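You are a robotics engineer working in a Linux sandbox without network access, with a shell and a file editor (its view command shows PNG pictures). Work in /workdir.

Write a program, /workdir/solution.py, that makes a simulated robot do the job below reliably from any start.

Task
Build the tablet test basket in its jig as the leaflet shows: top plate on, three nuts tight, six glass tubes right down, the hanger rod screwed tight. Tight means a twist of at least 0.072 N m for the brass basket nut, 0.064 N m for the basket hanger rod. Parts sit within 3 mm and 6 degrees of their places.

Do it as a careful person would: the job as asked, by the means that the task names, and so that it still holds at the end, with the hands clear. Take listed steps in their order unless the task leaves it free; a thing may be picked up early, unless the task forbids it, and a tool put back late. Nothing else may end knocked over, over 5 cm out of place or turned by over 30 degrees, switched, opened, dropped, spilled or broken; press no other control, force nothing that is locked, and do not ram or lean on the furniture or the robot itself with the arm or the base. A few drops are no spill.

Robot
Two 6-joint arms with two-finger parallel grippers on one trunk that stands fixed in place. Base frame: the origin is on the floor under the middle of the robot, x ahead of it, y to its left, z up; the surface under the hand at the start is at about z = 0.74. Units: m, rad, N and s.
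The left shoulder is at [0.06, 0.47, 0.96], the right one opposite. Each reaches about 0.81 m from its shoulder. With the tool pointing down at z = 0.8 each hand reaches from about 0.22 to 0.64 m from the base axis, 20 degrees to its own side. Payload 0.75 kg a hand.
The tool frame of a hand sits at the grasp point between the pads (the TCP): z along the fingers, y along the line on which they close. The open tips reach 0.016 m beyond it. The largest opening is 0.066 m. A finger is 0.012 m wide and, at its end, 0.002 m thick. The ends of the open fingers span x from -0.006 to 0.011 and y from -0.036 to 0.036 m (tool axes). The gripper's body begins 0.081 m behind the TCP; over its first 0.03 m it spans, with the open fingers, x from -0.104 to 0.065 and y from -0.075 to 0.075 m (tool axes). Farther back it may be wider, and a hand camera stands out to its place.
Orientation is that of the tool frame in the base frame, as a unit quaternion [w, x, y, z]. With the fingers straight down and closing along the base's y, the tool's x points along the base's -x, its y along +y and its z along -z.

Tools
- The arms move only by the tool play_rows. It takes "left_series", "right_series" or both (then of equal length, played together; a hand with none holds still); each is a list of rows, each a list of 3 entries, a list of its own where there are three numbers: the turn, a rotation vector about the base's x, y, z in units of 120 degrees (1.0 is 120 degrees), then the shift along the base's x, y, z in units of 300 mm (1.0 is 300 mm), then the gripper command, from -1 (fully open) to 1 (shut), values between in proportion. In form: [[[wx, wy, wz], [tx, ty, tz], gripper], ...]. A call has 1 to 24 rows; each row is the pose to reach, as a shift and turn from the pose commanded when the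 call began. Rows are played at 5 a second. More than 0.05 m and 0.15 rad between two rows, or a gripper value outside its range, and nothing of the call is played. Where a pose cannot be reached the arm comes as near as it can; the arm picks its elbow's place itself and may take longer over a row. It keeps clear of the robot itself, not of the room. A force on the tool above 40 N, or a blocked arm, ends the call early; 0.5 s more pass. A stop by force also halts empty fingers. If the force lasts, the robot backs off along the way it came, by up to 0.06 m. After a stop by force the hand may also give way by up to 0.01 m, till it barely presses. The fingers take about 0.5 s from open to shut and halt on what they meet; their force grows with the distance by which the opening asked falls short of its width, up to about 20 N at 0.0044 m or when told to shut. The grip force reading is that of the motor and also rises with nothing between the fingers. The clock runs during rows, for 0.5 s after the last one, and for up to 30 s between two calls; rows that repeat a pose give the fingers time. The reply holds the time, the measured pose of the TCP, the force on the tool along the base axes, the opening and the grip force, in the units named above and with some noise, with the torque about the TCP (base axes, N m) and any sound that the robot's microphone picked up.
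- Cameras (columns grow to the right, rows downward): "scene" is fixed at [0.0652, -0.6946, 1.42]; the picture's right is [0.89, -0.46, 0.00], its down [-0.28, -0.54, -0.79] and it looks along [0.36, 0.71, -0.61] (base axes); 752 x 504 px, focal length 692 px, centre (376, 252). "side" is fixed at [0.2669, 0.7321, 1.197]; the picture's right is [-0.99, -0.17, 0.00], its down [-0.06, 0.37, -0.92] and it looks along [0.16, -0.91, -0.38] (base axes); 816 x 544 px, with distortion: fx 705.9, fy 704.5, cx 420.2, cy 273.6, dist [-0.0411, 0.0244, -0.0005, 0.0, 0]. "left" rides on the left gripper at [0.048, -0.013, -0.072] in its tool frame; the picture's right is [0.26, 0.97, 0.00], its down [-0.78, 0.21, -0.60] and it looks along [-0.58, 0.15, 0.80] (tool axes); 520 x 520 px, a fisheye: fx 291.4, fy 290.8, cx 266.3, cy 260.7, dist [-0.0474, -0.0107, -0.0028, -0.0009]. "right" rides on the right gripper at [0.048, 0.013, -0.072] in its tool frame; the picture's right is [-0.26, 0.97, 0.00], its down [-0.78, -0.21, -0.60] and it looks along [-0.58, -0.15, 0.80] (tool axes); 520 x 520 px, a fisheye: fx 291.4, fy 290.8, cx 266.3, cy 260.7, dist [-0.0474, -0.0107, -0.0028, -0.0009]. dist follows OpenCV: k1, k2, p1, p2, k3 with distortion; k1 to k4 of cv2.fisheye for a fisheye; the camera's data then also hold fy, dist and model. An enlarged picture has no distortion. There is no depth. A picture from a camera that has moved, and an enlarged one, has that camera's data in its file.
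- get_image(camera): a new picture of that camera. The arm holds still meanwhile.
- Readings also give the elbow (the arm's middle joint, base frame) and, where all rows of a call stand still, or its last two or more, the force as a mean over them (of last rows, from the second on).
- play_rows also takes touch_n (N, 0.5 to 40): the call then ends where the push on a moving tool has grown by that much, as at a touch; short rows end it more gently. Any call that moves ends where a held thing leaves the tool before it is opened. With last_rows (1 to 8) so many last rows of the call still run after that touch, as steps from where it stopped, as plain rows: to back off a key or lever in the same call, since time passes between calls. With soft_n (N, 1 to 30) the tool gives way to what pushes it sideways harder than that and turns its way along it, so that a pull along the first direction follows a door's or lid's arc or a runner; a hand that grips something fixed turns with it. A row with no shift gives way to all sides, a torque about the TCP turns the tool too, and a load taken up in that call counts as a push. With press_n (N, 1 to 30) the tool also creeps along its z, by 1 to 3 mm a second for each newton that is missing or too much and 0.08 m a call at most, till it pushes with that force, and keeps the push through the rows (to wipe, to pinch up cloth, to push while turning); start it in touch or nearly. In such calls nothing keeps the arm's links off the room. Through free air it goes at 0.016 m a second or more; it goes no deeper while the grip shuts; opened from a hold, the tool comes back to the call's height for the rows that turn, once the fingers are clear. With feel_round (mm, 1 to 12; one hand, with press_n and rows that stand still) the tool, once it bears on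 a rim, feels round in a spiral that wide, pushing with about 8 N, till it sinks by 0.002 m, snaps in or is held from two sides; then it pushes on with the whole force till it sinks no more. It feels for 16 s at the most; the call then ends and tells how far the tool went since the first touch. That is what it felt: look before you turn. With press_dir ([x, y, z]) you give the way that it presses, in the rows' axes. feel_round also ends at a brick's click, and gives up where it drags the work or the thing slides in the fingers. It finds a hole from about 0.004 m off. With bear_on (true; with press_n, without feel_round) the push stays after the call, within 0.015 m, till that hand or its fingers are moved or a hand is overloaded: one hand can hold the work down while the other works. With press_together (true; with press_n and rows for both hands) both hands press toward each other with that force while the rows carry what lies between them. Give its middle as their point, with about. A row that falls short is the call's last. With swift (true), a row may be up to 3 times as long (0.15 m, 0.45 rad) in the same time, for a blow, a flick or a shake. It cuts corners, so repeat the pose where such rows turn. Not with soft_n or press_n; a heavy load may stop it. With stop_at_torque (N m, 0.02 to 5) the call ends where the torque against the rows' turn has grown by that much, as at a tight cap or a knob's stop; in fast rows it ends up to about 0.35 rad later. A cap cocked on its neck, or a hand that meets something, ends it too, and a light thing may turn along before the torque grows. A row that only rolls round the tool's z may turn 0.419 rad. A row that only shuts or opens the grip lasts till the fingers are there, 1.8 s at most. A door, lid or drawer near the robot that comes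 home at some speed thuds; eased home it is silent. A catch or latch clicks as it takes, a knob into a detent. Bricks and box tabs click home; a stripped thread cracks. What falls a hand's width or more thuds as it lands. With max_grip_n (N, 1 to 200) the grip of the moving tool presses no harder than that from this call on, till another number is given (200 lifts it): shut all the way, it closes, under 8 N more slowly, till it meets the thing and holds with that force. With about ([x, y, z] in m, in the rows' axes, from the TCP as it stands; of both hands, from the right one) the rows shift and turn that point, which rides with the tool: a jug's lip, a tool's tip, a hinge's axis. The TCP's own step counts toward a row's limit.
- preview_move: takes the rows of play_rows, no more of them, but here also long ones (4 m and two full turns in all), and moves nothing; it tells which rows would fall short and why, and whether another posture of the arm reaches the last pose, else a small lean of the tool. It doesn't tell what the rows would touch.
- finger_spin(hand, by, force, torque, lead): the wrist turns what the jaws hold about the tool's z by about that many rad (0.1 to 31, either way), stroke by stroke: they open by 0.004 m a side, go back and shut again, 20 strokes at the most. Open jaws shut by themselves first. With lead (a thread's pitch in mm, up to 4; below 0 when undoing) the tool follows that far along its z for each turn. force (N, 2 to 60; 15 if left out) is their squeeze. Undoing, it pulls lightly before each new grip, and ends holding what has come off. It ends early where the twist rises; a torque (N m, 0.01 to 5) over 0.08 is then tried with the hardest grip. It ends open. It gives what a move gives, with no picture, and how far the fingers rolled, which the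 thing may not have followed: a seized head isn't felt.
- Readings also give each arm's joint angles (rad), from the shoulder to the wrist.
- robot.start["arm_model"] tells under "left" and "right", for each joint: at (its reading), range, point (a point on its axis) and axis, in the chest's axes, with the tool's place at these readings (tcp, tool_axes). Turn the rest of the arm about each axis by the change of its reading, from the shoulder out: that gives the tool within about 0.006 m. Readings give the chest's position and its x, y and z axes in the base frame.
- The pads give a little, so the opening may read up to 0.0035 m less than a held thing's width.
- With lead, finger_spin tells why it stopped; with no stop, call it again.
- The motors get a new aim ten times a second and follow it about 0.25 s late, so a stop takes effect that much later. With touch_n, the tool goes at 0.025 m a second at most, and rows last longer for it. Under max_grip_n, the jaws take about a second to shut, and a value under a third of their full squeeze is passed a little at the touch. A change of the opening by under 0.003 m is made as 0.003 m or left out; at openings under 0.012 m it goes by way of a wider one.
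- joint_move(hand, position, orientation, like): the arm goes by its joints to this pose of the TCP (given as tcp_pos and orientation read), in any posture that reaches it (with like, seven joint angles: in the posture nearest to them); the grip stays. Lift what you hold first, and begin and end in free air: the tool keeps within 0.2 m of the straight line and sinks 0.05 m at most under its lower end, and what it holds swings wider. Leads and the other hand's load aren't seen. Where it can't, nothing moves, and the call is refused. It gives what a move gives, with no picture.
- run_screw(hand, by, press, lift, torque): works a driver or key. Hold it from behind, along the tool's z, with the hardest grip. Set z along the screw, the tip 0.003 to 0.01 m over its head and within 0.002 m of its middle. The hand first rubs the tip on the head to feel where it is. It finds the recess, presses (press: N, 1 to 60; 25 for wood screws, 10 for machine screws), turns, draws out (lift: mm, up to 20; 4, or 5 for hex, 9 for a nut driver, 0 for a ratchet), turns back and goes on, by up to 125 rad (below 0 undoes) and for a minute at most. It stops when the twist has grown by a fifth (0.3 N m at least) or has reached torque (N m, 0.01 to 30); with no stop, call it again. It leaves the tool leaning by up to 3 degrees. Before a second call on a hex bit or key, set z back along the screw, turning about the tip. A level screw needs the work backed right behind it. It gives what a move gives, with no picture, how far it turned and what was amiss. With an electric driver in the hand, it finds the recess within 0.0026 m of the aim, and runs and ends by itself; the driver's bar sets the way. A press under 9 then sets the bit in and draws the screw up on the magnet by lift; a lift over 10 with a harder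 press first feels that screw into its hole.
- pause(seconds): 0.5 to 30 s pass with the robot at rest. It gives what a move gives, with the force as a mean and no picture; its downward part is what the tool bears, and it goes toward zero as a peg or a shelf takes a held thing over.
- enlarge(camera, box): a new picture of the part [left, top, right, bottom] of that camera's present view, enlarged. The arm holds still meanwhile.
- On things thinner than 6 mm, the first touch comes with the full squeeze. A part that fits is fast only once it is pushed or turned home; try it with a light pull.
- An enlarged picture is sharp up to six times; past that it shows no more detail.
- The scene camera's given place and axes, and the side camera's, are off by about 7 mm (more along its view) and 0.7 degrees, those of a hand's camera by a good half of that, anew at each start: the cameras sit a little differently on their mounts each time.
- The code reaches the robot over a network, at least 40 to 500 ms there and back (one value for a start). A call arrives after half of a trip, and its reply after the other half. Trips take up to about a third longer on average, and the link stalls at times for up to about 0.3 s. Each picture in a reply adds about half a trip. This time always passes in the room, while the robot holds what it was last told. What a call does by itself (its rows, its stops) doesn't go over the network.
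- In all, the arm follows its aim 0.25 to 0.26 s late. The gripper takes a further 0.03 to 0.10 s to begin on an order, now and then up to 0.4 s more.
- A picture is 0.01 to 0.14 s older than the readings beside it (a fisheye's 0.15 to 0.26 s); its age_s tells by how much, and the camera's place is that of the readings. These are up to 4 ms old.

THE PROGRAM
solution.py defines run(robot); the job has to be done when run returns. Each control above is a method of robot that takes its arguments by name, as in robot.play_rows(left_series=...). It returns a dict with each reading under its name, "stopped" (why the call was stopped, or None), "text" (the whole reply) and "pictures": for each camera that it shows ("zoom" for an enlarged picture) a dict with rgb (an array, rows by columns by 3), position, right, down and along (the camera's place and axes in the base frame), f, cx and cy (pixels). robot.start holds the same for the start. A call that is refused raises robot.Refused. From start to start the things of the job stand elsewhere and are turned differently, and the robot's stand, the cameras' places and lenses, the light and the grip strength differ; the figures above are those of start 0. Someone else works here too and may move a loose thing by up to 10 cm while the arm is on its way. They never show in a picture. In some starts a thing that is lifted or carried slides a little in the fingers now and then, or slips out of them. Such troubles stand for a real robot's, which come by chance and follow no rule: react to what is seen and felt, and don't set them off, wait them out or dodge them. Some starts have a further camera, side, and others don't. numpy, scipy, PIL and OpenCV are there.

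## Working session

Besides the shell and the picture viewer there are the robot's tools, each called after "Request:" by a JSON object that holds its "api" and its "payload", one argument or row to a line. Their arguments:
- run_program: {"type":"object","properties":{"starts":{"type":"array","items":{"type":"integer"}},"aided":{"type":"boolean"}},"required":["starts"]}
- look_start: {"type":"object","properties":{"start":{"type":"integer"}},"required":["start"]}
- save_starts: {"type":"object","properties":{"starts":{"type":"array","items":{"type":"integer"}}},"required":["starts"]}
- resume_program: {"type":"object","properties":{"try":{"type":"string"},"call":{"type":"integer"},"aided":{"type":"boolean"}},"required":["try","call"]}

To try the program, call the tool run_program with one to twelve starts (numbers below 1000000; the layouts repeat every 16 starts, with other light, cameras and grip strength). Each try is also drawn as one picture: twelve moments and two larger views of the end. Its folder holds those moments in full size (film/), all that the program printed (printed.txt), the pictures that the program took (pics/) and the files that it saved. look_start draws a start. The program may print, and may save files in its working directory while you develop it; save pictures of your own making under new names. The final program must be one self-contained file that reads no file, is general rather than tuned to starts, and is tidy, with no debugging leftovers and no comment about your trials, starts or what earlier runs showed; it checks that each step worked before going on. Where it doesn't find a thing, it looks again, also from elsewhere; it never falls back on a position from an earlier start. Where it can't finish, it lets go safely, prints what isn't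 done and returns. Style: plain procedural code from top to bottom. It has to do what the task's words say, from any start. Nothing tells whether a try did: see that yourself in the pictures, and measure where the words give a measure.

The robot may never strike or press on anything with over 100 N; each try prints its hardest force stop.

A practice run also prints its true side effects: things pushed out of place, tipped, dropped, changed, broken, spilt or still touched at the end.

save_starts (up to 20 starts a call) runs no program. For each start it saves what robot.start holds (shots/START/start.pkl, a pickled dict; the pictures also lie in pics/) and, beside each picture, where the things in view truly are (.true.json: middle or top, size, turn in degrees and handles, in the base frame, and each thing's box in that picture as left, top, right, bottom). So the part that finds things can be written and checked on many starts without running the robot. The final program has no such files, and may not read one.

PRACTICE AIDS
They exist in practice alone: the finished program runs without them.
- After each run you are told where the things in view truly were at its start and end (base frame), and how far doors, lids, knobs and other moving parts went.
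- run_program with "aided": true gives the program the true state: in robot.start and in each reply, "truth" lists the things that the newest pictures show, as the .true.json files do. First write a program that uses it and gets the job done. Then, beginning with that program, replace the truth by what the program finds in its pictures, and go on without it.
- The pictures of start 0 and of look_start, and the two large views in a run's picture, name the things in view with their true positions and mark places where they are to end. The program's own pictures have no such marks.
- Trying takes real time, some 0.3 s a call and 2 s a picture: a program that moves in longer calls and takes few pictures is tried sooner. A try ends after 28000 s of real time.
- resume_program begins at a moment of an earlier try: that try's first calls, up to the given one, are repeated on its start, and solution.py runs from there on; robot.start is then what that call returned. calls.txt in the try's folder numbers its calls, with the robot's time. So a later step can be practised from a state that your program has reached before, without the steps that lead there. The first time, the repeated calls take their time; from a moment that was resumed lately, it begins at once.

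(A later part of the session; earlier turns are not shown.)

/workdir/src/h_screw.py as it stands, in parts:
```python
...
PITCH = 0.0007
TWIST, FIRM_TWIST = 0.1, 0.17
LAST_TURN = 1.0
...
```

```bash
cd /workdir; sed -n '60,330p' src/g_hand.py
```

```text
    """Aim again until this point of the tool is where the pose has it. False if it stays well off."""
    for attempt in range(4):
        off = apply(located(arm), point) - apply(tool, point)
        error = max(length(off[:2]) / sideways, abs(off[2]) / upward)
        if error < 1 + 0.3 * attempt or attempt == 3:
            return error < 2
        glide(arm, tool)


def take_hold(job, plan):
    """Shut the fingers on the planned part. Returns "held", "replan" if it lies a little otherwise, or "lost"."""
    arm, thing, version = plan["arm"], plan["thing"], plan["version"]
    planned = hold_on(version, plan["take"], plan["tilt"])
    make_way(job, arm)
    arrived = travel(job, arm, shift(z=HOVER) @ planned, GRIP_WIDTH[thing["kind"]] + 0.012)
    seen = find_again(job, arm, thing) if arrived else None
    if seen is None:
        return "lost"
    part = moved([version], seen @ inverse(thing["pose"]))[0]
    thing["pose"] = seen
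    tool = hold_on(part, plan["take"], plan["tilt"])
    if length(tool[:3, 3] - planned[:3, 3]) > 0.005 or length(rotvec(tool @ inverse(planned))) > 0.15:
        return "replan"
    if not (glide(arm, shift(z=0.6 * HOVER) @ tool) and glide(arm, tool) and settle(arm, tool, PAD, 0.0015, 0.0015)):
        tips = apply(located(arm), PAD + np.outer([1, -1], [0, arm["width"] / 2, 0]))
        job["bumps"] += [[x, y, 0.002, z] for x, y, z in tips]
        return "lost"
    part = moved([part], inverse(located(arm)))[0]
    set_fingers(arm, 0)
    arm["held"] = moved([part], shift(y=-apply(part["pose"], grip_height(part) * UP)[1]))[0]
    job["loose"] = without(job["loose"], thing)
    return "held" if still_held(arm) else "lost"


def lift(job, arm):
    return glide(arm, shift(z=HOVER) @ located(arm)) and check_held(job, arm)


def let_go(arm, opening):
    arm["held"] = None
    set_fingers(arm, opening)
    glide(arm, shift(z=0.022) @ located(arm))


def leave_on_table(job, arm, place):
    """Bring the held part straight to this place on the table and let go of it."""
    kind = arm["held"]["kind"]
    glide(arm, tool_for(arm, place), 0.003)
    job["loose"].append({"kind": kind, "pose": pose(place[:3, :3], [*in_hand(arm)["pose"][:2, 3], place[2, 3]])})
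    let_go(arm, GRIP_WIDTH[kind] + 0.012)


def set_down(job, arm, place):
    """Carry the held part to a place on the table. False if it is lost on the way."""
    travel(job, arm, tool_for(arm, shift(z=0.02) @ place))
    if not check_held(job, arm):
        return False
    glide(arm, tool_for(arm, shift(z=0.008) @ place))
    leave_on_table(job, arm, shift(z=-0.0015) @ place)
    return True


# ---------------------------------------------------------------- fitting a part

THREAD = {"nut": 0.0042, "rod": 0.0042}
SNAGS = {"plate": [LEAD_IN["plate"]], "tube": [LEAD_IN["tube"], SHOULDER + PLATE_TOP - FLOOR, 0.010 - FLOOR]}


def basket_move(job, views, pivot, also=()):
    """How the jig and its plate are displaced in these pictures, or None if they don't show."""
    bodies, others, fits = job["basket"][:2], job["basket"][2:] + list(also), []
    others = [{**thing, "kind": "fitted tube"} if thing["kind"] == "tube" and thing["pose"][2, 3] < TABLE + 0.03
              else thing for thing in others]
    for first in (np.eye(4), scan(views, bodies, others, [shift(z=z) for z in (-0.002, 0, 0.002)], 0.004, 0.001)):
        move, share = match(views, moved(bodies, first), others, [0.006] * 3 + [0.002] * 3, 0.002, first @ pivot)
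        fits.append((share, move @ first))
    share, move = max(fits, key=lambda result: result[0])
    return move if share > 0.3 else None


def basket_views(job, arm, thing):
    wide = look_at(arm, job["basket"][0]["pose"][:3, 3] + 0.05 * UP, 0.07)
    return [wide] if thing["kind"] == "plate" else [wide, look_at(arm, *ball_round(thing))]


def sight_seat(job, arm, seat):
    """Take basket and held part from the same place. Returns the seat's pose as this hand sees it, or None."""
    if not still_held(arm):
        return None
    views = basket_views(job, arm, in_hand(arm))
    move = basket_move(job, views, seat, [in_hand(arm)]) if measure_held(job, arm, views[-1]) else None
    return None if move is None else move @ seat


def inspect(job, arm, thing):
    """The pose in which a part that was let go sits on the basket, or None if it isn't there."""
    for step_back in (0, 0.015):
        if step_back:
            glide(arm, shift(z=step_back) @ located(arm))
        views = basket_views(job, arm, thing)
        move = basket_move(job, views, thing["pose"], [thing])
        if move is None:
            continue
        spread = [0.02, 0.02, 0.02 * (thing["kind"] == "plate"), 0.002, 0.002, 0.002]
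        fits = [(*match(views, moved([thing], move @ shift(z=z)), moved(job["basket"], move), spread, 0.002), z)
                for z in (0, 0.0055)]
        better, share, z = max(fits, key=lambda result: result[1] - 15 * result[2])
        if share > 0.7 * CONVINCING[thing["kind"]]:
            return inverse(move) @ better @ move @ shift(z=z) @ thing["pose"]
    return None


def lower(arm, seat, height, step=0.004):
    """Bring the held part to this height over its seat. Returns how far it stayed above that."""
    glide(arm, tool_for(arm, seat @ shift(z=height)), step)
    return (inverse(seat) @ in_hand(arm)["pose"])[2, 3] - height


def line_up(arm, seat, height):
    lower(arm, seat, height, 0.007)
    settle(arm, tool_for(arm, seat @ shift(z=height)), arm["held"]["pose"][:3, 3], 0.0007, 0.0015)


def pass_snag(arm, seat, height):
    """Lower the held part past an edge at this height. If it lands on the edge, lift it and swing its foot aside."""
    for attempt in range(4):
        pivot = shift(z=height + 0.06)
        aimed = seat @ pivot @ pose(rot(0.015 * (attempt > 0) * rot_z(2.1 * attempt)[:, 0])) @ inverse(pivot)
        line_up(arm, aimed, height + 0.004)
        if lower(arm, aimed, height - 0.005) < 0.0025:
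            return True
    return False


def through_hole(job, seat):
    """A tube's seat, leaning so that it passes through the middle of the plate's hole."""
    holes = apply(job["basket"][1]["pose"], [[*socket, PLATE_TOP / 2] for socket in SOCKETS]) - seat[:3, 3]
    return pose(swing(UP, min(holes, key=length)) @ seat[:3, :3], seat[:3, 3])


def enter(job, arm, seat, seen):
    """One try at bringing the held part from above its seat down into it, or onto its thread."""
    kind = arm["held"]["kind"]
    if kind not in THREAD:
        if not all(pass_snag(arm, seen, height) for height in SNAGS[kind]):
            return False
        return kind == "tube" or lower(arm, seen, -0.001) < 0.0035
    line_up(arm, seen, LEAD_IN[kind] + 0.0035)
    lower(arm, seen, THREAD[kind] - 0.002, 0.003)
    seen = sight_seat(job, arm, seat)
    if seen is None:
        return False
    foot = (inverse(seen) @ in_hand(arm)["pose"])[:3, 3]
    return length(foot[:2]) + foot[2] < THREAD[kind] + 0.0038


def insert(job, plan):
    """Put the held part into its seat, let go and see where it is. False if that doesn't show or it won't go in."""
    arm, kind = plan["arm"], plan["thing"]["kind"]
    seat = through_hole(job, plan["goal"]) if kind == "tube" else plan["goal"]
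    if not travel(job, arm, tool_for(arm, seat @ shift(z=LEAD_IN[kind] + 0.008))) and still_held(arm):
        return False
    seen = seat
    for attempt in range(6):
        sighted = sight_seat(job, arm, seat)
        seen = seen if sighted is None else sighted
        if sighted is not None and enter(job, arm, seat, seen) or not still_held(arm):
            break
        lower(arm, seen, LEAD_IN[kind] + 0.008 + 0.004 * (attempt % 2), 0.008)
    else:
        return False
    let_go(arm, GRIP_WIDTH[kind] + 0.005)
    thing = {"kind": kind, "pose": seat @ shift(z=THREAD.get(kind, 0))}
    sits = inspect(job, arm, thing)
    if sits is not None and off_seat(thing, sits) < 0.003:
        job["basket"].append({**thing, "pose": levelled(sits, seat[2, 3])} if kind == "plate" else thing)
        return True
    job["unsure"].append(thing)
    if sits is not None:
        job["loose"].append({**thing, "pose": sits})
    return sits is not None
```

```bash
cd /workdir; sed -i 's/^TWIST, FIRM_TWIST = 0.1, 0.17/TWIST, FIRM_TWIST = 0.1, 0.2/' src/h_screw.py; cd dev; python3 build.py; cd ..; grep -n "#" solution.py | grep -v "# -----"; grep -nE "open\(|pickle|truth|print\(|import " solution.py; python3 -m pyflakes solution.py 2>&1 | head; awk 'length>120' solution.py | wc -l; cat src/c_see.py src/d_room.py
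```

```text
1811 lines
28:# Each part has its origin in the middle of its foot and z along its axis; the jig's origin is in its top face.
152:# An arm's "error" holds six joint offsets, the shift of its base, and the turn and shift of its tool.
346:# An outline is an array of edge points: place, tangent, and the way to the brighter side (zero if unknown).
435:# The opaque cylinders of each kind: centre, radius, bottom, top, centres of tube holes.
772:# The share of a part's edges that has to match: in a close picture, and in a survey when it stands and when it lies.
7:import cv2
8:import numpy as np
9:from scipy.optimize import least_squares
10:from scipy.spatial.transform import Rotation
1805:        print("Not done: the jig was not found, so nothing was fitted.")
1811:    print("The basket is built." if done else "Not done. Not fitted or not tight: " + ", ".join(lacking))
python3.13: No module named pyflakes
0


# ---------------------------------------------------------------- pictures

def camera_pose(picture):
    u, _, v = np.linalg.svd(np.array([picture["right"], picture["down"], picture["along"]]).T)
    return pose(u @ v, picture["position"])


def pixels(view, points):
    local = apply(inverse(view["camera"]), points)
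    return local[..., :2] * (view["focal"] / np.maximum(local[..., 2:], 1e-4)) + view["centre"]


def sample(image, spots):
    return cv2.remap(image, np.clip(spots, -9, 9999).astype(np.float32), None, cv2.INTER_LINEAR)


def clear_of_fingers(view, mount, size, margin=0.001):
    """A mask of the picture without its border and without the fingers."""
    mask = np.pad(np.ones(np.array(size) - 8, np.uint8), 4)
    for side in (1, -1):
        corners = [(x, side * (view["width"] / 2 + y), TIP + margin - back) for back in (0, 0.075)
                   for x in (-0.0014 - margin - 0.355 * back, 0.0084 + margin + 0.25 * back)
                   for y in (0.06 * back - margin, 0.002 + margin + 0.55 * back)]
        spots = pixels({**view, "camera": mount}, np.array(corners)).clip(-20000, 20000)
        cv2.fillConvexPoly(mask, cv2.convexHull(spots.astype(np.int32)), 0)
    return mask


def snap(arm, box, sharpest=np.inf):
    """An enlarged picture of the hand's camera, at most of that focal length, with the posture it was taken in."""
    come_to_rest(arm)
    picture = arm["robot"].enlarge(camera=arm["hand"], box=[int(side) for side in box])["pictures"]["zoom"]
    side = int(len(picture["rgb"]) * min(sharpest / picture["f"], 1))
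    scale = side / len(picture["rgb"])
    image = cv2.resize(np.sqrt(picture["rgb"].astype(np.float32) / 255), (side, side), interpolation=cv2.INTER_AREA)
    view = {"image": cv2.GaussianBlur(image, (0, 0), 0.7), "slopes": {},
            "focal": scale * picture["f"], "centre": scale * np.array([picture["cx"], picture["cy"]]) - 0.5,
            "camera": located(arm) @ arm["mount"], "q": arm["q"], "width": arm["width"]}
    return {**view, "clear": clear_of_fingers(view, arm["mount"], (side, side))}


def look_at(arm, centre, radius):
    """A picture that just holds the ball round centre."""
    focal, axis, size = arm["lens"]
    local = apply(inverse(located(arm) @ arm["mount"]), centre)
    angle = np.arctan2(length(local[:2]), local[2])
    half = np.clip(focal * radius / length(local), 45, 150)
    spot = np.clip(axis + focal * angle * (1 - 0.05 * angle ** 2) * unit(local[:2]), half + 30, size - half - 30)
    corner, half = np.round(spot - half), round(half)
    return snap(arm, [*corner, *(corner + 2 * half)], 5000 * length(local))


def in_sight(view, points):
    return sample(view["clear"], pixels(view, points)[None])[0] > 0


# ---------------------------------------------------------------- outlines
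# An outline is an array of edge points: place, tangent, and the way to the brighter side (zero if unknown).

def circle(eye, radius, z, centre=(0, 0), count=24, arc=(0, 180), bright=0):
    """arc is in degrees from the side that faces the eye; bright is 1 outside and -1 inside."""
    half = np.radians(arc[0] + (np.arange(count // 2) + 0.5) / (count // 2) * (arc[1] - arc[0]))
    angles = heading(eye[:2] - centre) + np.r_[half, -half]
    out = np.stack([np.cos(angles), np.sin(angles), 0 * angles], 1)
    return np.stack([[*centre, z] + radius * out, out[:, [1, 0, 2]] * [-1, 1, 0], bright * out], 1)


def segment(start, end, count, bright=(0, 0, 0)):
    start, end = np.array(start, float), np.array(end, float)
    places = start + (np.arange(count)[:, None] + 0.5) / count * (end - start)
    return np.stack([places, 0 * places + unit(end - start), 0 * places + bright], 1)


def flanks(eye, radius, low, high, centre=(0, 0), count=8, bright=0):
    """The two sides of a cylinder as the eye sees them."""
    spread = np.arccos(min(radius / (length(eye[:2] - centre) + 1e-9), 1))
    lines = []
    for angle in heading(eye[:2] - centre) + np.array([spread, -spread]):
        out = np.array([np.cos(angle), np.sin(angle), 0])
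        lines.append(segment([*centre, low] + radius * out, [*centre, high] + radius * out, count, bright * out))
    return np.vstack(lines)


def finger_edges(eye, width):
    lines = []
    for side in (1, -1):
        y = side * width / 2
        lines.append(segment((0.0084, y + side * 0.002, TIP), (0.01449, y + side * 0.01505, TIP - 0.03), 14))
        if side * eye[1] < width / 2 - 0.002:
            lines.append(segment((-0.0014, y, TIP), (-0.0227, y + side * 0.00588, TIP - 0.06), 20))
            lines.append(segment((0.0006, y, TIP), (0.0064, y, TIP), 5))
    return np.vstack(lines)


def jig_edges(eye):
    lines = [circle(eye, 0.0489, 0.010, count=60, arc=(70, 180), bright=1),
             circle(eye, 0.0489, 0.003, count=36, arc=(0, 75), bright=1)]
    for quarter in range(4):
        out, along = rot_z(quarter * np.pi / 2)[:, :2].T * JIG_HALF
        lines.append(segment(out - along, out + along, 24, -unit(out)))
        if eye @ unit(out) > JIG_HALF + 0.01:
            for end in (1, -1):
                lines.append(segment(out + end * along - JIG_TOP * UP, out + 0.3 * end * along - JIG_TOP * UP, 8))
    for post in POSTS:
        lines += [flanks(eye, 0.0045, 0.010, SHOULDER, post, 12), circle(eye, 0.0045, SHOULDER, post, 12),
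                  flanks(eye, 0.00185, SHOULDER + 0.003, STUD_TOP - 0.001, post, 6)]
    for socket in SOCKETS:
        lines += [circle(eye, 0.01375, 0.010, socket, 20), circle(eye, 0.013, FLOOR, socket, 8, (120, 180))]
    return np.vstack(lines)


def plate_edges(eye):
    lines = [circle(eye, 0.049, PLATE_TOP, count=50, arc=(70, 180), bright=1),
             circle(eye, 0.049, 0, count=36, arc=(0, 80), bright=1),
             circle(eye, 0.007, BOSS_TOP, count=20, bright=-1)]
    for socket in SOCKETS:
        lines += [circle(eye, 0.0136, PLATE_TOP, socket, 24), circle(eye, 0.013, 0, socket, 12, (110, 180))]
    return np.vstack(lines + [circle(eye, 0.0033, PLATE_TOP, post, 12) for post in POSTS])


def nut_edges(eye):
    top = eye[2] > 0.0065
    return np.vstack([circle(eye, 0.0076, NUT_TOP, count=40), flanks(eye, 0.0076, 0.004, NUT_TOP - 0.001),
                      circle(eye, 0.0076, 0.003, count=40), circle(eye, 0.0064, 0, count=30),
                      circle(eye, 0.00225, NUT_TOP if top else 0, count=16, bright=1)])


def rod_edges(eye):
    return np.vstack([circle(eye, 0.0109, ROD_TOP, count=40), circle(eye, 0.0109, KNOB_FOOT, count=40),
                      flanks(eye, 0.0109, KNOB_FOOT + 0.001, ROD_TOP - 0.001),
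                      flanks(eye, 0.004, 0.02, KNOB_FOOT, count=20),
                      circle(eye, 0.007, 0, count=14, arc=(0, 90)), circle(eye, 0.007, SLEEVE_TOP, arc=(0, 130))])


def tube_edges(eye):
    """Both faces of the wall, and both borders of the two white rims."""
    lines = [flanks(eye, radius, 0.004, TUBE_TOP - 0.004, count=12) for radius in (TUBE_RADIUS, 0.0106)]
    for z in (0.0006, TUBE_TOP - 0.0006):
        places, tangents, _ = np.moveaxis(circle(eye, 0.01155, z), 1, 0)
        across = unit(np.cross(tangents, eye - places))
        lines += [np.stack([places + side * 0.0012 * across, tangents, -side * across], 1) for side in (1, -1)]
    return np.vstack(lines)


EDGES = {"jig": jig_edges, "plate": plate_edges, "nut": nut_edges, "rod": rod_edges, "tube": tube_edges}

# The opaque cylinders of each kind: centre, radius, bottom, top, centres of tube holes.
DRUMS = {"jig": [((0, 0), 0.0489, 0, 0.010, SOCKETS)] + [(post, 0.0045, 0.010, SHOULDER, ()) for post in POSTS],
         "plate": [((0, 0), 0.049, 0, PLATE_TOP, SOCKETS), ((0, 0), 0.007, PLATE_TOP, BOSS_TOP, ())],
         "nut": [((0, 0), 0.0076, 0.003, NUT_TOP, ()), ((0, 0), 0.0064, 0, 0.003, ())],
         "rod": [((0, 0), 0.0109, KNOB_FOOT, ROD_TOP, ()), ((0, 0), 0.004, 0, KNOB_FOOT, ()),
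                 ((0, 0), 0.007, 0, SLEEVE_TOP, ())],
         "tube": [], "fitted tube": [((0, 0), 0.0143, 0, TUBE_TOP, ())]}


def hidden(thing, eye, points, margin=0.0002):
    to_thing = inverse(thing["pose"])
    points = apply(to_thing, points)
    rays = apply(to_thing, eye) - points + 1e-9
    result = np.zeros(len(points), bool)
    for centre, radius, bottom, top, holes in DRUMS[thing["kind"]]:
        ends = np.sort((np.array([[bottom + margin], [top - margin]]) - points[:, 2]) / rays[:, 2], 0).clip(0, 1)
        flat = points[:, :2] - centre
        nearest = np.clip(-(flat * rays[:, :2]).sum(1) / (rays[:, :2] ** 2).sum(1), *ends)
        hit = (ends[0] < ends[1]) & (((flat + nearest[:, None] * rays[:, :2]) ** 2).sum(1) < (radius - margin) ** 2)
        for hole in holes:
            hit &= (((flat + ends[..., None] * rays[:, :2] - hole) ** 2).sum(2) > 0.0139 ** 2).any(0)
        result |= hit
    return result


def carried(frame, edges):
    return edges @ frame[:3, :3].T + np.outer([1, 0, 0], frame[:3, 3])


def moved(things, move):
    return [{**thing, "pose": move @ thing["pose"]} for thing in things]


def outline(view, things, others=()):
    """The edges of the things that the view should show."""
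    eye = view["camera"][:3, 3]
    edges = np.vstack([carried(thing["pose"], EDGES[thing["kind"]](apply(inverse(thing["pose"]), eye)))
                       for thing in things])
    edges = edges[in_sight(view, edges[:, 0])]
    for thing in [*things, *others]:
        edges = edges[~hidden(thing, eye, edges[:, 0])]
    return edges


# ---------------------------------------------------------------- matching outlines to pictures

def edge_pixels(view, edges):
    """Pixel, unit normal toward the brighter side, and whether that side is known."""
    spots = pixels(view, edges[:, 0])
    normals = unit(pixels(view, edges[:, 0] + 1e-4 * edges[:, 1]) - spots)[:, ::-1] * [1, -1]
    lean = ((pixels(view, edges[:, 0] + 1e-4 * edges[:, 2]) - spots) * normals).sum(1)
    return spots, np.where(lean[:, None] < 0, -normals, normals), np.abs(lean) > 1e-4


def doubled(normals):
    return np.stack([normals[:, 0] ** 2 - normals[:, 1] ** 2, 2 * normals[:, 0] * normals[:, 1]], 1)


def nearest_edges(view, spots, normals, signed, reach):
    """Offset along each normal to the best edge in the picture, and its contrast if it runs the right way."""
    offsets = np.arange(-np.ceil(reach) - 1, np.ceil(reach) + 1.01, 0.5)
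    lines = spots[:, None] + offsets[:, None] * normals[:, None]
    aside = (normals[:, ::-1] * [1, -1])[:, None]
    profile = sum(sample(view["image"], lines + k * aside) for k in (-1.2, 0, 1.2)) / 3
    change = profile[:, 2:] - profile[:, :-2]
    contrast = np.linalg.norm(change, axis=2) * ~(signed[:, None] & (change.sum(2) < 0))
    before, here, after = contrast[:, :-2], contrast[:, 1:-1], contrast[:, 2:]
    merit = np.sqrt(here) * ((here >= before) & (here > after)) * np.exp(-(offsets[2:-2] / reach) ** 2)
    best = np.arange(len(spots)), merit.argmax(1)
    bend = np.minimum(before[best] - 2 * here[best] + after[best], -1e-9)
    gap = offsets[2:-2][best[1]] + np.clip(0.25 * (before[best] - after[best]) / bend, -0.5, 0.5)
    slopes = unit(sample(slope_field(view, 0.5), (spots + gap[:, None] * normals)[None])[0])
    return gap, here[best] * (merit[best] > 0) * ((slopes * doubled(normals)).sum(1) > 0.75)


def fit(views, shape, pivot, spread, reach):
    """The rigid move that lays shape(view, move) on the pictures' edges, and the share of edges that match.

    spread is how far the move may turn about and shift along the axes of the pivot; reach is the first search range.
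    """
    six, spread = np.zeros(6), np.array(spread, float) + 1e-7
    for share in (1, 0.7, 0.45, 0.28, 0.15, 0, 0):
        now = pivot @ nudge(six)
        rows, gaps, weights = [np.zeros((0, 6))], [[]], [[]]
        widest = 2.0
        for view in views:
            edges = shape(view, now @ inverse(pivot))
            if len(edges) < 8:
                continue
            spots, normals, signed = edge_pixels(view, edges)
            slopes = np.stack([((pixels(view, edges[:, 0] + 1e-5 * axis) - spots) * normals).sum(1) / 1e-5
                               for axis in pivot[:3, :3].T], 1)
            width = max(share * reach * np.median(np.linalg.norm(slopes, axis=1)), 2.0)
            gap, contrast = nearest_edges(view, spots, normals, signed, width)
            levers = (edges[:, 0] - now[:3, 3]) @ pivot[:3, :3]
            rows.append(np.hstack([np.cross(levers, slopes), slopes]) * spread)
            gaps.append(gap)
            weights.append(np.clip((contrast - 0.008) / 0.04, 0, 1))
            widest = max(widest, width)
        rows, gaps, weights = np.vstack(rows), np.concatenate(gaps), np.concatenate(weights)
        step = np.zeros(6)
        for stage in range(6):
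            scale = max(widest * 0.6 * 0.7 ** stage, 0.6)
            trust = weights / (1 + ((gaps - rows @ step) / scale) ** 2) ** 2 / (4 * scale ** 2)
            step = np.linalg.solve(rows.T @ (trust[:, None] * rows) + np.eye(6), rows.T @ (trust * gaps) - six / spread)
        six = six + step * spread
    matched = (np.abs(gaps - rows @ step) < 0.9) * np.minimum(3 * weights, 1)
    return pivot @ nudge(six) @ inverse(pivot), matched.sum() / max(len(matched), 30)


def slope_field(view, blur):
    """Direction of the picture's edges as a doubled angle, at full length from a modest contrast on."""
    blur = max(round(blur * 2) / 2, 0.5)
    if blur not in view["slopes"]:
        view["slopes"][blur] = doubled_slopes(cv2.GaussianBlur(view["image"], (0, 0), blur), 0.05 / (1 + blur))
    return view["slopes"][blur]


def doubled_slopes(image, full):
    across, down = cv2.Sobel(image, -1, 1, 0, scale=1 / 8), cv2.Sobel(image, -1, 0, 1, scale=1 / 8)
    field = np.dstack([(across * across - down * down).sum(2), (2 * across * down).sum(2)])
    power = np.linalg.norm(field, axis=2, keepdims=True)
    return field / (power + full ** 2)


def search(views, shape, pivot, turns, span, step):
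    """The shape's best move among the turns about the pivot, each with all shifts within span along its x and y."""
    ticks, best = np.arange(-round(span / step), round(span / step) + 1) * step, (-np.inf, None)
    shifts = np.stack(np.meshgrid(ticks, ticks), -1).reshape(-1, 2) @ pivot[:3, :2].T
    for turn in turns:
        move = pivot @ turn @ inverse(pivot)
        total, count = np.zeros(len(shifts)), 0
        for view in views:
            edges = shape(view, move)
            edges = edges[::len(edges) // 150 + 1]
            if len(edges) < 8:
                continue
            wanted = doubled(edge_pixels(view, edges)[1])
            blur = 0.45 * step * view["focal"] / length(edges[:, 0].mean(0) - view["camera"][:3, 3])
            shown = sample(slope_field(view, blur), pixels(view, shifts[:, None] + edges[:, 0]))
            total += np.einsum("spk,pk->s", shown, wanted)
            count += len(edges)
        total /= max(count, 30)
        if total.max() > best[0]:
            best = (total.max(), shift(*shifts[total.argmax()]) @ move)
    return best[1]


def scan(views, things, others, turns, span, step, pivot=None):
    """Search for things as one body."""
    pivot = pose(None, things[0]["pose"][:3, 3]) if pivot is None else pivot
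    return search(views, lambda view, move: outline(view, moved(things, move), others), pivot, turns, span, step)


def match(views, things, others, spread, reach, pivot=None):
    """Fit things as one body. Returns its move and the share of its edges that match."""
    pivot = things[0]["pose"] if pivot is None else pivot
    return fit(views, lambda view, move: outline(view, moved(things, move), others), pivot, spread, reach)


# ---------------------------------------------------------------- calibration

ERROR_SPREAD = np.r_[[0.05] * 6, 0.03, 0.03, 0.01, [0.005] * 3, [0.001] * 3]
LOOKOUTS = [(0.27, 0.16), (0.27, -0.02), (0.27, 0.32), (0.40, 0.10)]
SIGHTINGS = [(0, 0.12, 0.2, 0.1), (0.7, 0.12, 0.17, 0.5), (0.9, 0.06, 0.17, 0.0),
             (0, 0.02, 0.15, 0.5), (-0.5, 0.04, 0.16, -0.1), (-0.2, 0.16, 0.15, 0.2)]


def resting_place(arm):
    return pose(aim(0), (0.30, 0.42 * SIDE[arm["hand"]], 1.03))


def go_high(arm, tool):
    """Move through the free air above everything on the table."""
    q = joints_for(arm, tool)
    return within_reach(q) and follow(arm, by_joints(arm["q"], q) + [q])


def match_fingers(views, eye):
    """The move that lays the fingers' outlines on the pictures, and the share of them that match."""
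    best, pivot = (np.eye(4), 0), pose(None, eye)
    for depth in (0, -0.005, 0.005, -0.01, 0.01, -0.015, 0.015):
        first = search(views, lambda view, move: carried(move, finger_edges(eye, view["width"])), pivot,
                       [shift(z=depth + z) for z in np.linspace(-0.002, 0.002, 5)], 0.015, 0.001)
        for reach, turn in ((0.002, 0.005), (0.001, 0.01)):
            move, share = fit(views, lambda view, move: carried(move @ first, finger_edges(eye, view["width"])),
                              pivot, [turn] * 3 + [0.003] * 3, reach)
            first = move @ first
        best = max(best, (first, share), key=lambda result: result[1])
    return best


def measure_mount(arm):
    """Find the camera's place on the hand from the outlines of the fingers."""
    views = []
    for opening in (0.030, 0.048, FULL_OPENING):
        set_fingers(arm, opening)
        views.append({**snap(arm, [130, 110, 400, 380]), "camera": arm["mount"]})
    move, share = match_fingers(views, arm["mount"][:3, 3])
    if share > 0.55:
        arm["mount"] = inverse(move) @ arm["mount"]
    return share > 0.55


def calibrate(job, arm):
    """Fit the arm's errors to all camera poses that the jig has given."""
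    def misfit(scaled):
        trial, rows = {**arm, "error": scaled * ERROR_SPREAD}, [scaled]
        for q, jig_in_camera in arm["fixes"]:
            off = inverse(job["basket"][0]["pose"]) @ located(trial, q) @ arm["mount"] @ jig_in_camera
            rows += [apply(off, 0.04 * UP) / 0.0005 - 80 * UP, cv2.Rodrigues(off[:3, :3])[0].ravel() / 0.003]
        return np.concatenate(rows)

    result = least_squares(misfit, arm["error"] / ERROR_SPREAD, loss="soft_l1", f_scale=2, max_nfev=12)
    arm["error"] = result.x * ERROR_SPREAD


def laid_flat(view, image, z, low, step, size):
    """An image of the view laid on the level plane at height z, in cells of one step from low on."""
    lens = np.array([[view["focal"], 0, view["centre"][0]], [0, view["focal"], view["centre"][1]], [0, 0, 1]])
    plane = np.array([[step, 0, low[0]], [0, step, low[1]], [0, 0, z], [0, 0, 1]])
    warp = lens @ inverse(view["camera"])[:3] @ plane
    flat = cv2.warpPerspective(image, warp, size, flags=cv2.INTER_LINEAR | cv2.WARP_INVERSE_MAP)
    flat[np.add.outer(warp[2, 1] * np.arange(size[1]), warp[2, 0] * np.arange(size[0])) < 0.02 - warp[2, 2]] = 0
    return flat


def peaks(score, apart, floor, most):
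    tops = np.argwhere((score >= cv2.dilate(score, np.ones((2 * apart + 1,) * 2))) & (score > floor))
    return sorted(map(tuple, tops), key=lambda top: -score[top])[:most]


def jig_guesses(view):
    """Poses of light squares with a dark disc in them."""
    low, step, usual = np.array([0.2, -0.4]), 0.004, np.median(view["image"].min(2))
    grey = laid_flat(view, (view["image"].min(2) - usual) * view["clear"], TABLE + JIG_TOP, low, step, (140, 210))
    x, y = np.meshgrid(*[np.arange(-24, 25) * step] * 2)
    yaws, scores = np.radians(np.arange(-45, 45, 10)), []
    for yaw in yaws:
        square = np.maximum(abs(x * np.cos(yaw) + y * np.sin(yaw)), abs(y * np.cos(yaw) - x * np.sin(yaw)))
        zones = [(np.hypot(x, y) > 0.055) & (square < 0.058), np.hypot(x, y) < 0.045,
                 (square > 0.068) & (square < 0.082)]
        light, disc, around = [cv2.filter2D(grey, -1, zone / zone.sum()) for zone in zones]
        scores.append(np.minimum(light - disc, light - around))
    return [pose(rot_z(yaws[np.argmax(scores, 0)[top]]), [*(low + step * np.array(top[::-1])), TABLE + JIG_TOP])
            for top in peaks(np.max(scores, 0), 10, 0.03, 3)]


def match_basket(view, basket, others, doubt):
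    """The move that lays the basket on the picture when the camera's place is in doubt by that much."""
    move = np.eye(4)
    if doubt > 0.002:
        tries = [shift(z=z * doubt) @ pose(rot_z(yaw * doubt))
                 for z in (-1, -0.5, 0, 0.5, 1) for yaw in (-5, -2.5, 0, 2.5, 5)]
        move = scan([view], basket, others, tries if doubt > 0.008 else [np.eye(4)], doubt, max(doubt / 8, 0.001))
        move = match([view], moved(basket, move), others, [3 * doubt] * 3 + [doubt] * 3, 0.004)[0] @ move
    better, share = match([view], moved(basket, move), others, [0.01] * 3 + [0.003] * 3, 0.0015)
    return better @ move, share


def add_fix(job, arm, view, seen):
    arm["fixes"].append((view["q"], inverse(view["camera"]) @ seen))
    calibrate(job, arm)


def find_jig(job, arm):
    """Look for the jig with an arm that is not yet calibrated. One of its four quarter turns must clearly fit best."""
    for guess in jig_guesses(snap(arm, [110, 60, 410, 360])):
        view = look_at(arm, guess[:3, 3] + 0.02 * UP, 0.12)
        jigs = [{"kind": "jig", "pose": guess @ pose(rot_z(quarter * np.pi / 2))} for quarter in range(4)]
        fits = [(*match_basket(view, [jig], [], 0.02), jig["pose"]) for jig in jigs]
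        fits.sort(key=lambda result: -result[1])
        move, share, start = fits[0]
        if share > max(0.55, fits[1][1] + 0.12):
            seen = move @ start
            if not job["basket"]:
                job["basket"] = [{"kind": "jig", "pose": levelled(seen, TABLE + JIG_TOP)}]
            add_fix(job, arm, view, seen)
            return True
    return False


def sight_jig(job, arm, doubt):
    """Take the jig from where the hand is, and improve the calibration with it."""
    view = look_at(arm, job["basket"][0]["pose"][:3, 3] + 0.02 * UP, 0.095 + doubt)
    move, share = match_basket(view, [job["basket"][0]], [], doubt)
    if share > 0.55:
        add_fix(job, arm, view, move @ job["basket"][0]["pose"])
    return share > 0.55


def facing_jig(job, arm, turn, distance, height, slant):
    """A tool pose turned about the jig from the shoulder's side, with the jig slant ahead of the fingers."""
    centre = job["basket"][0]["pose"][:3, 3]
    yaw = heading(centre - shoulder(arm["hand"])) + turn * SIDE[arm["hand"]]
    for back in np.arange(distance, 0.4, 0.02):
        tilt = np.clip(np.arctan2(back + 0.06, height + 0.05) - slant, 0, 0.8)
        tool = pose(aim(yaw, tilt), centre + rot_z(yaw) @ [-back, 0, height])
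        if within_reach(joints_for(arm, tool)):
            break
    return tool


def calibrate_arm(job, arm):
    """Find the jig from one lookout after another, then take it from several sides."""
    side, known, measured = SIDE[arm["hand"]], job["basket"], False
    lookouts = [facing_jig(job, arm, 0, 0.16, 0.23, 0.2)] if known else []
    lookouts += [pose(aim(-yaw * side, 0.4), (x, y * side, 0.99)) for yaw in (0.5, 0.1) for x, y in LOOKOUTS]
    for lookout in lookouts:
        job["basket"], arm["fixes"], arm["error"] = known, [], np.zeros(15)
        if not go_high(arm, lookout):
            continue
        measured = measured or measure_mount(arm)
        if not (measured and find_jig(job, arm)):
            continue
        for sighting in SIGHTINGS:
            if go_high(arm, facing_jig(job, arm, *sighting)):
                sight_jig(job, arm, 0.016 if len(arm["fixes"]) < 4 else 0.006)
        if len(arm["fixes"]) >= 5:
            return True
    return False


def anchor_room(job, arm):
    """Lay the room's axes on this arm's base."""
    pivot = pose(None, shoulder(arm["hand"]))
    back = pivot @ pose(rot_z(-arm["error"][0])) @ inverse(pivot) @ shift(*-arm["error"][6:8])
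    job["basket"][0]["pose"] = back @ job["basket"][0]["pose"]
    arm["error"][[0, 6, 7]] = 0
```

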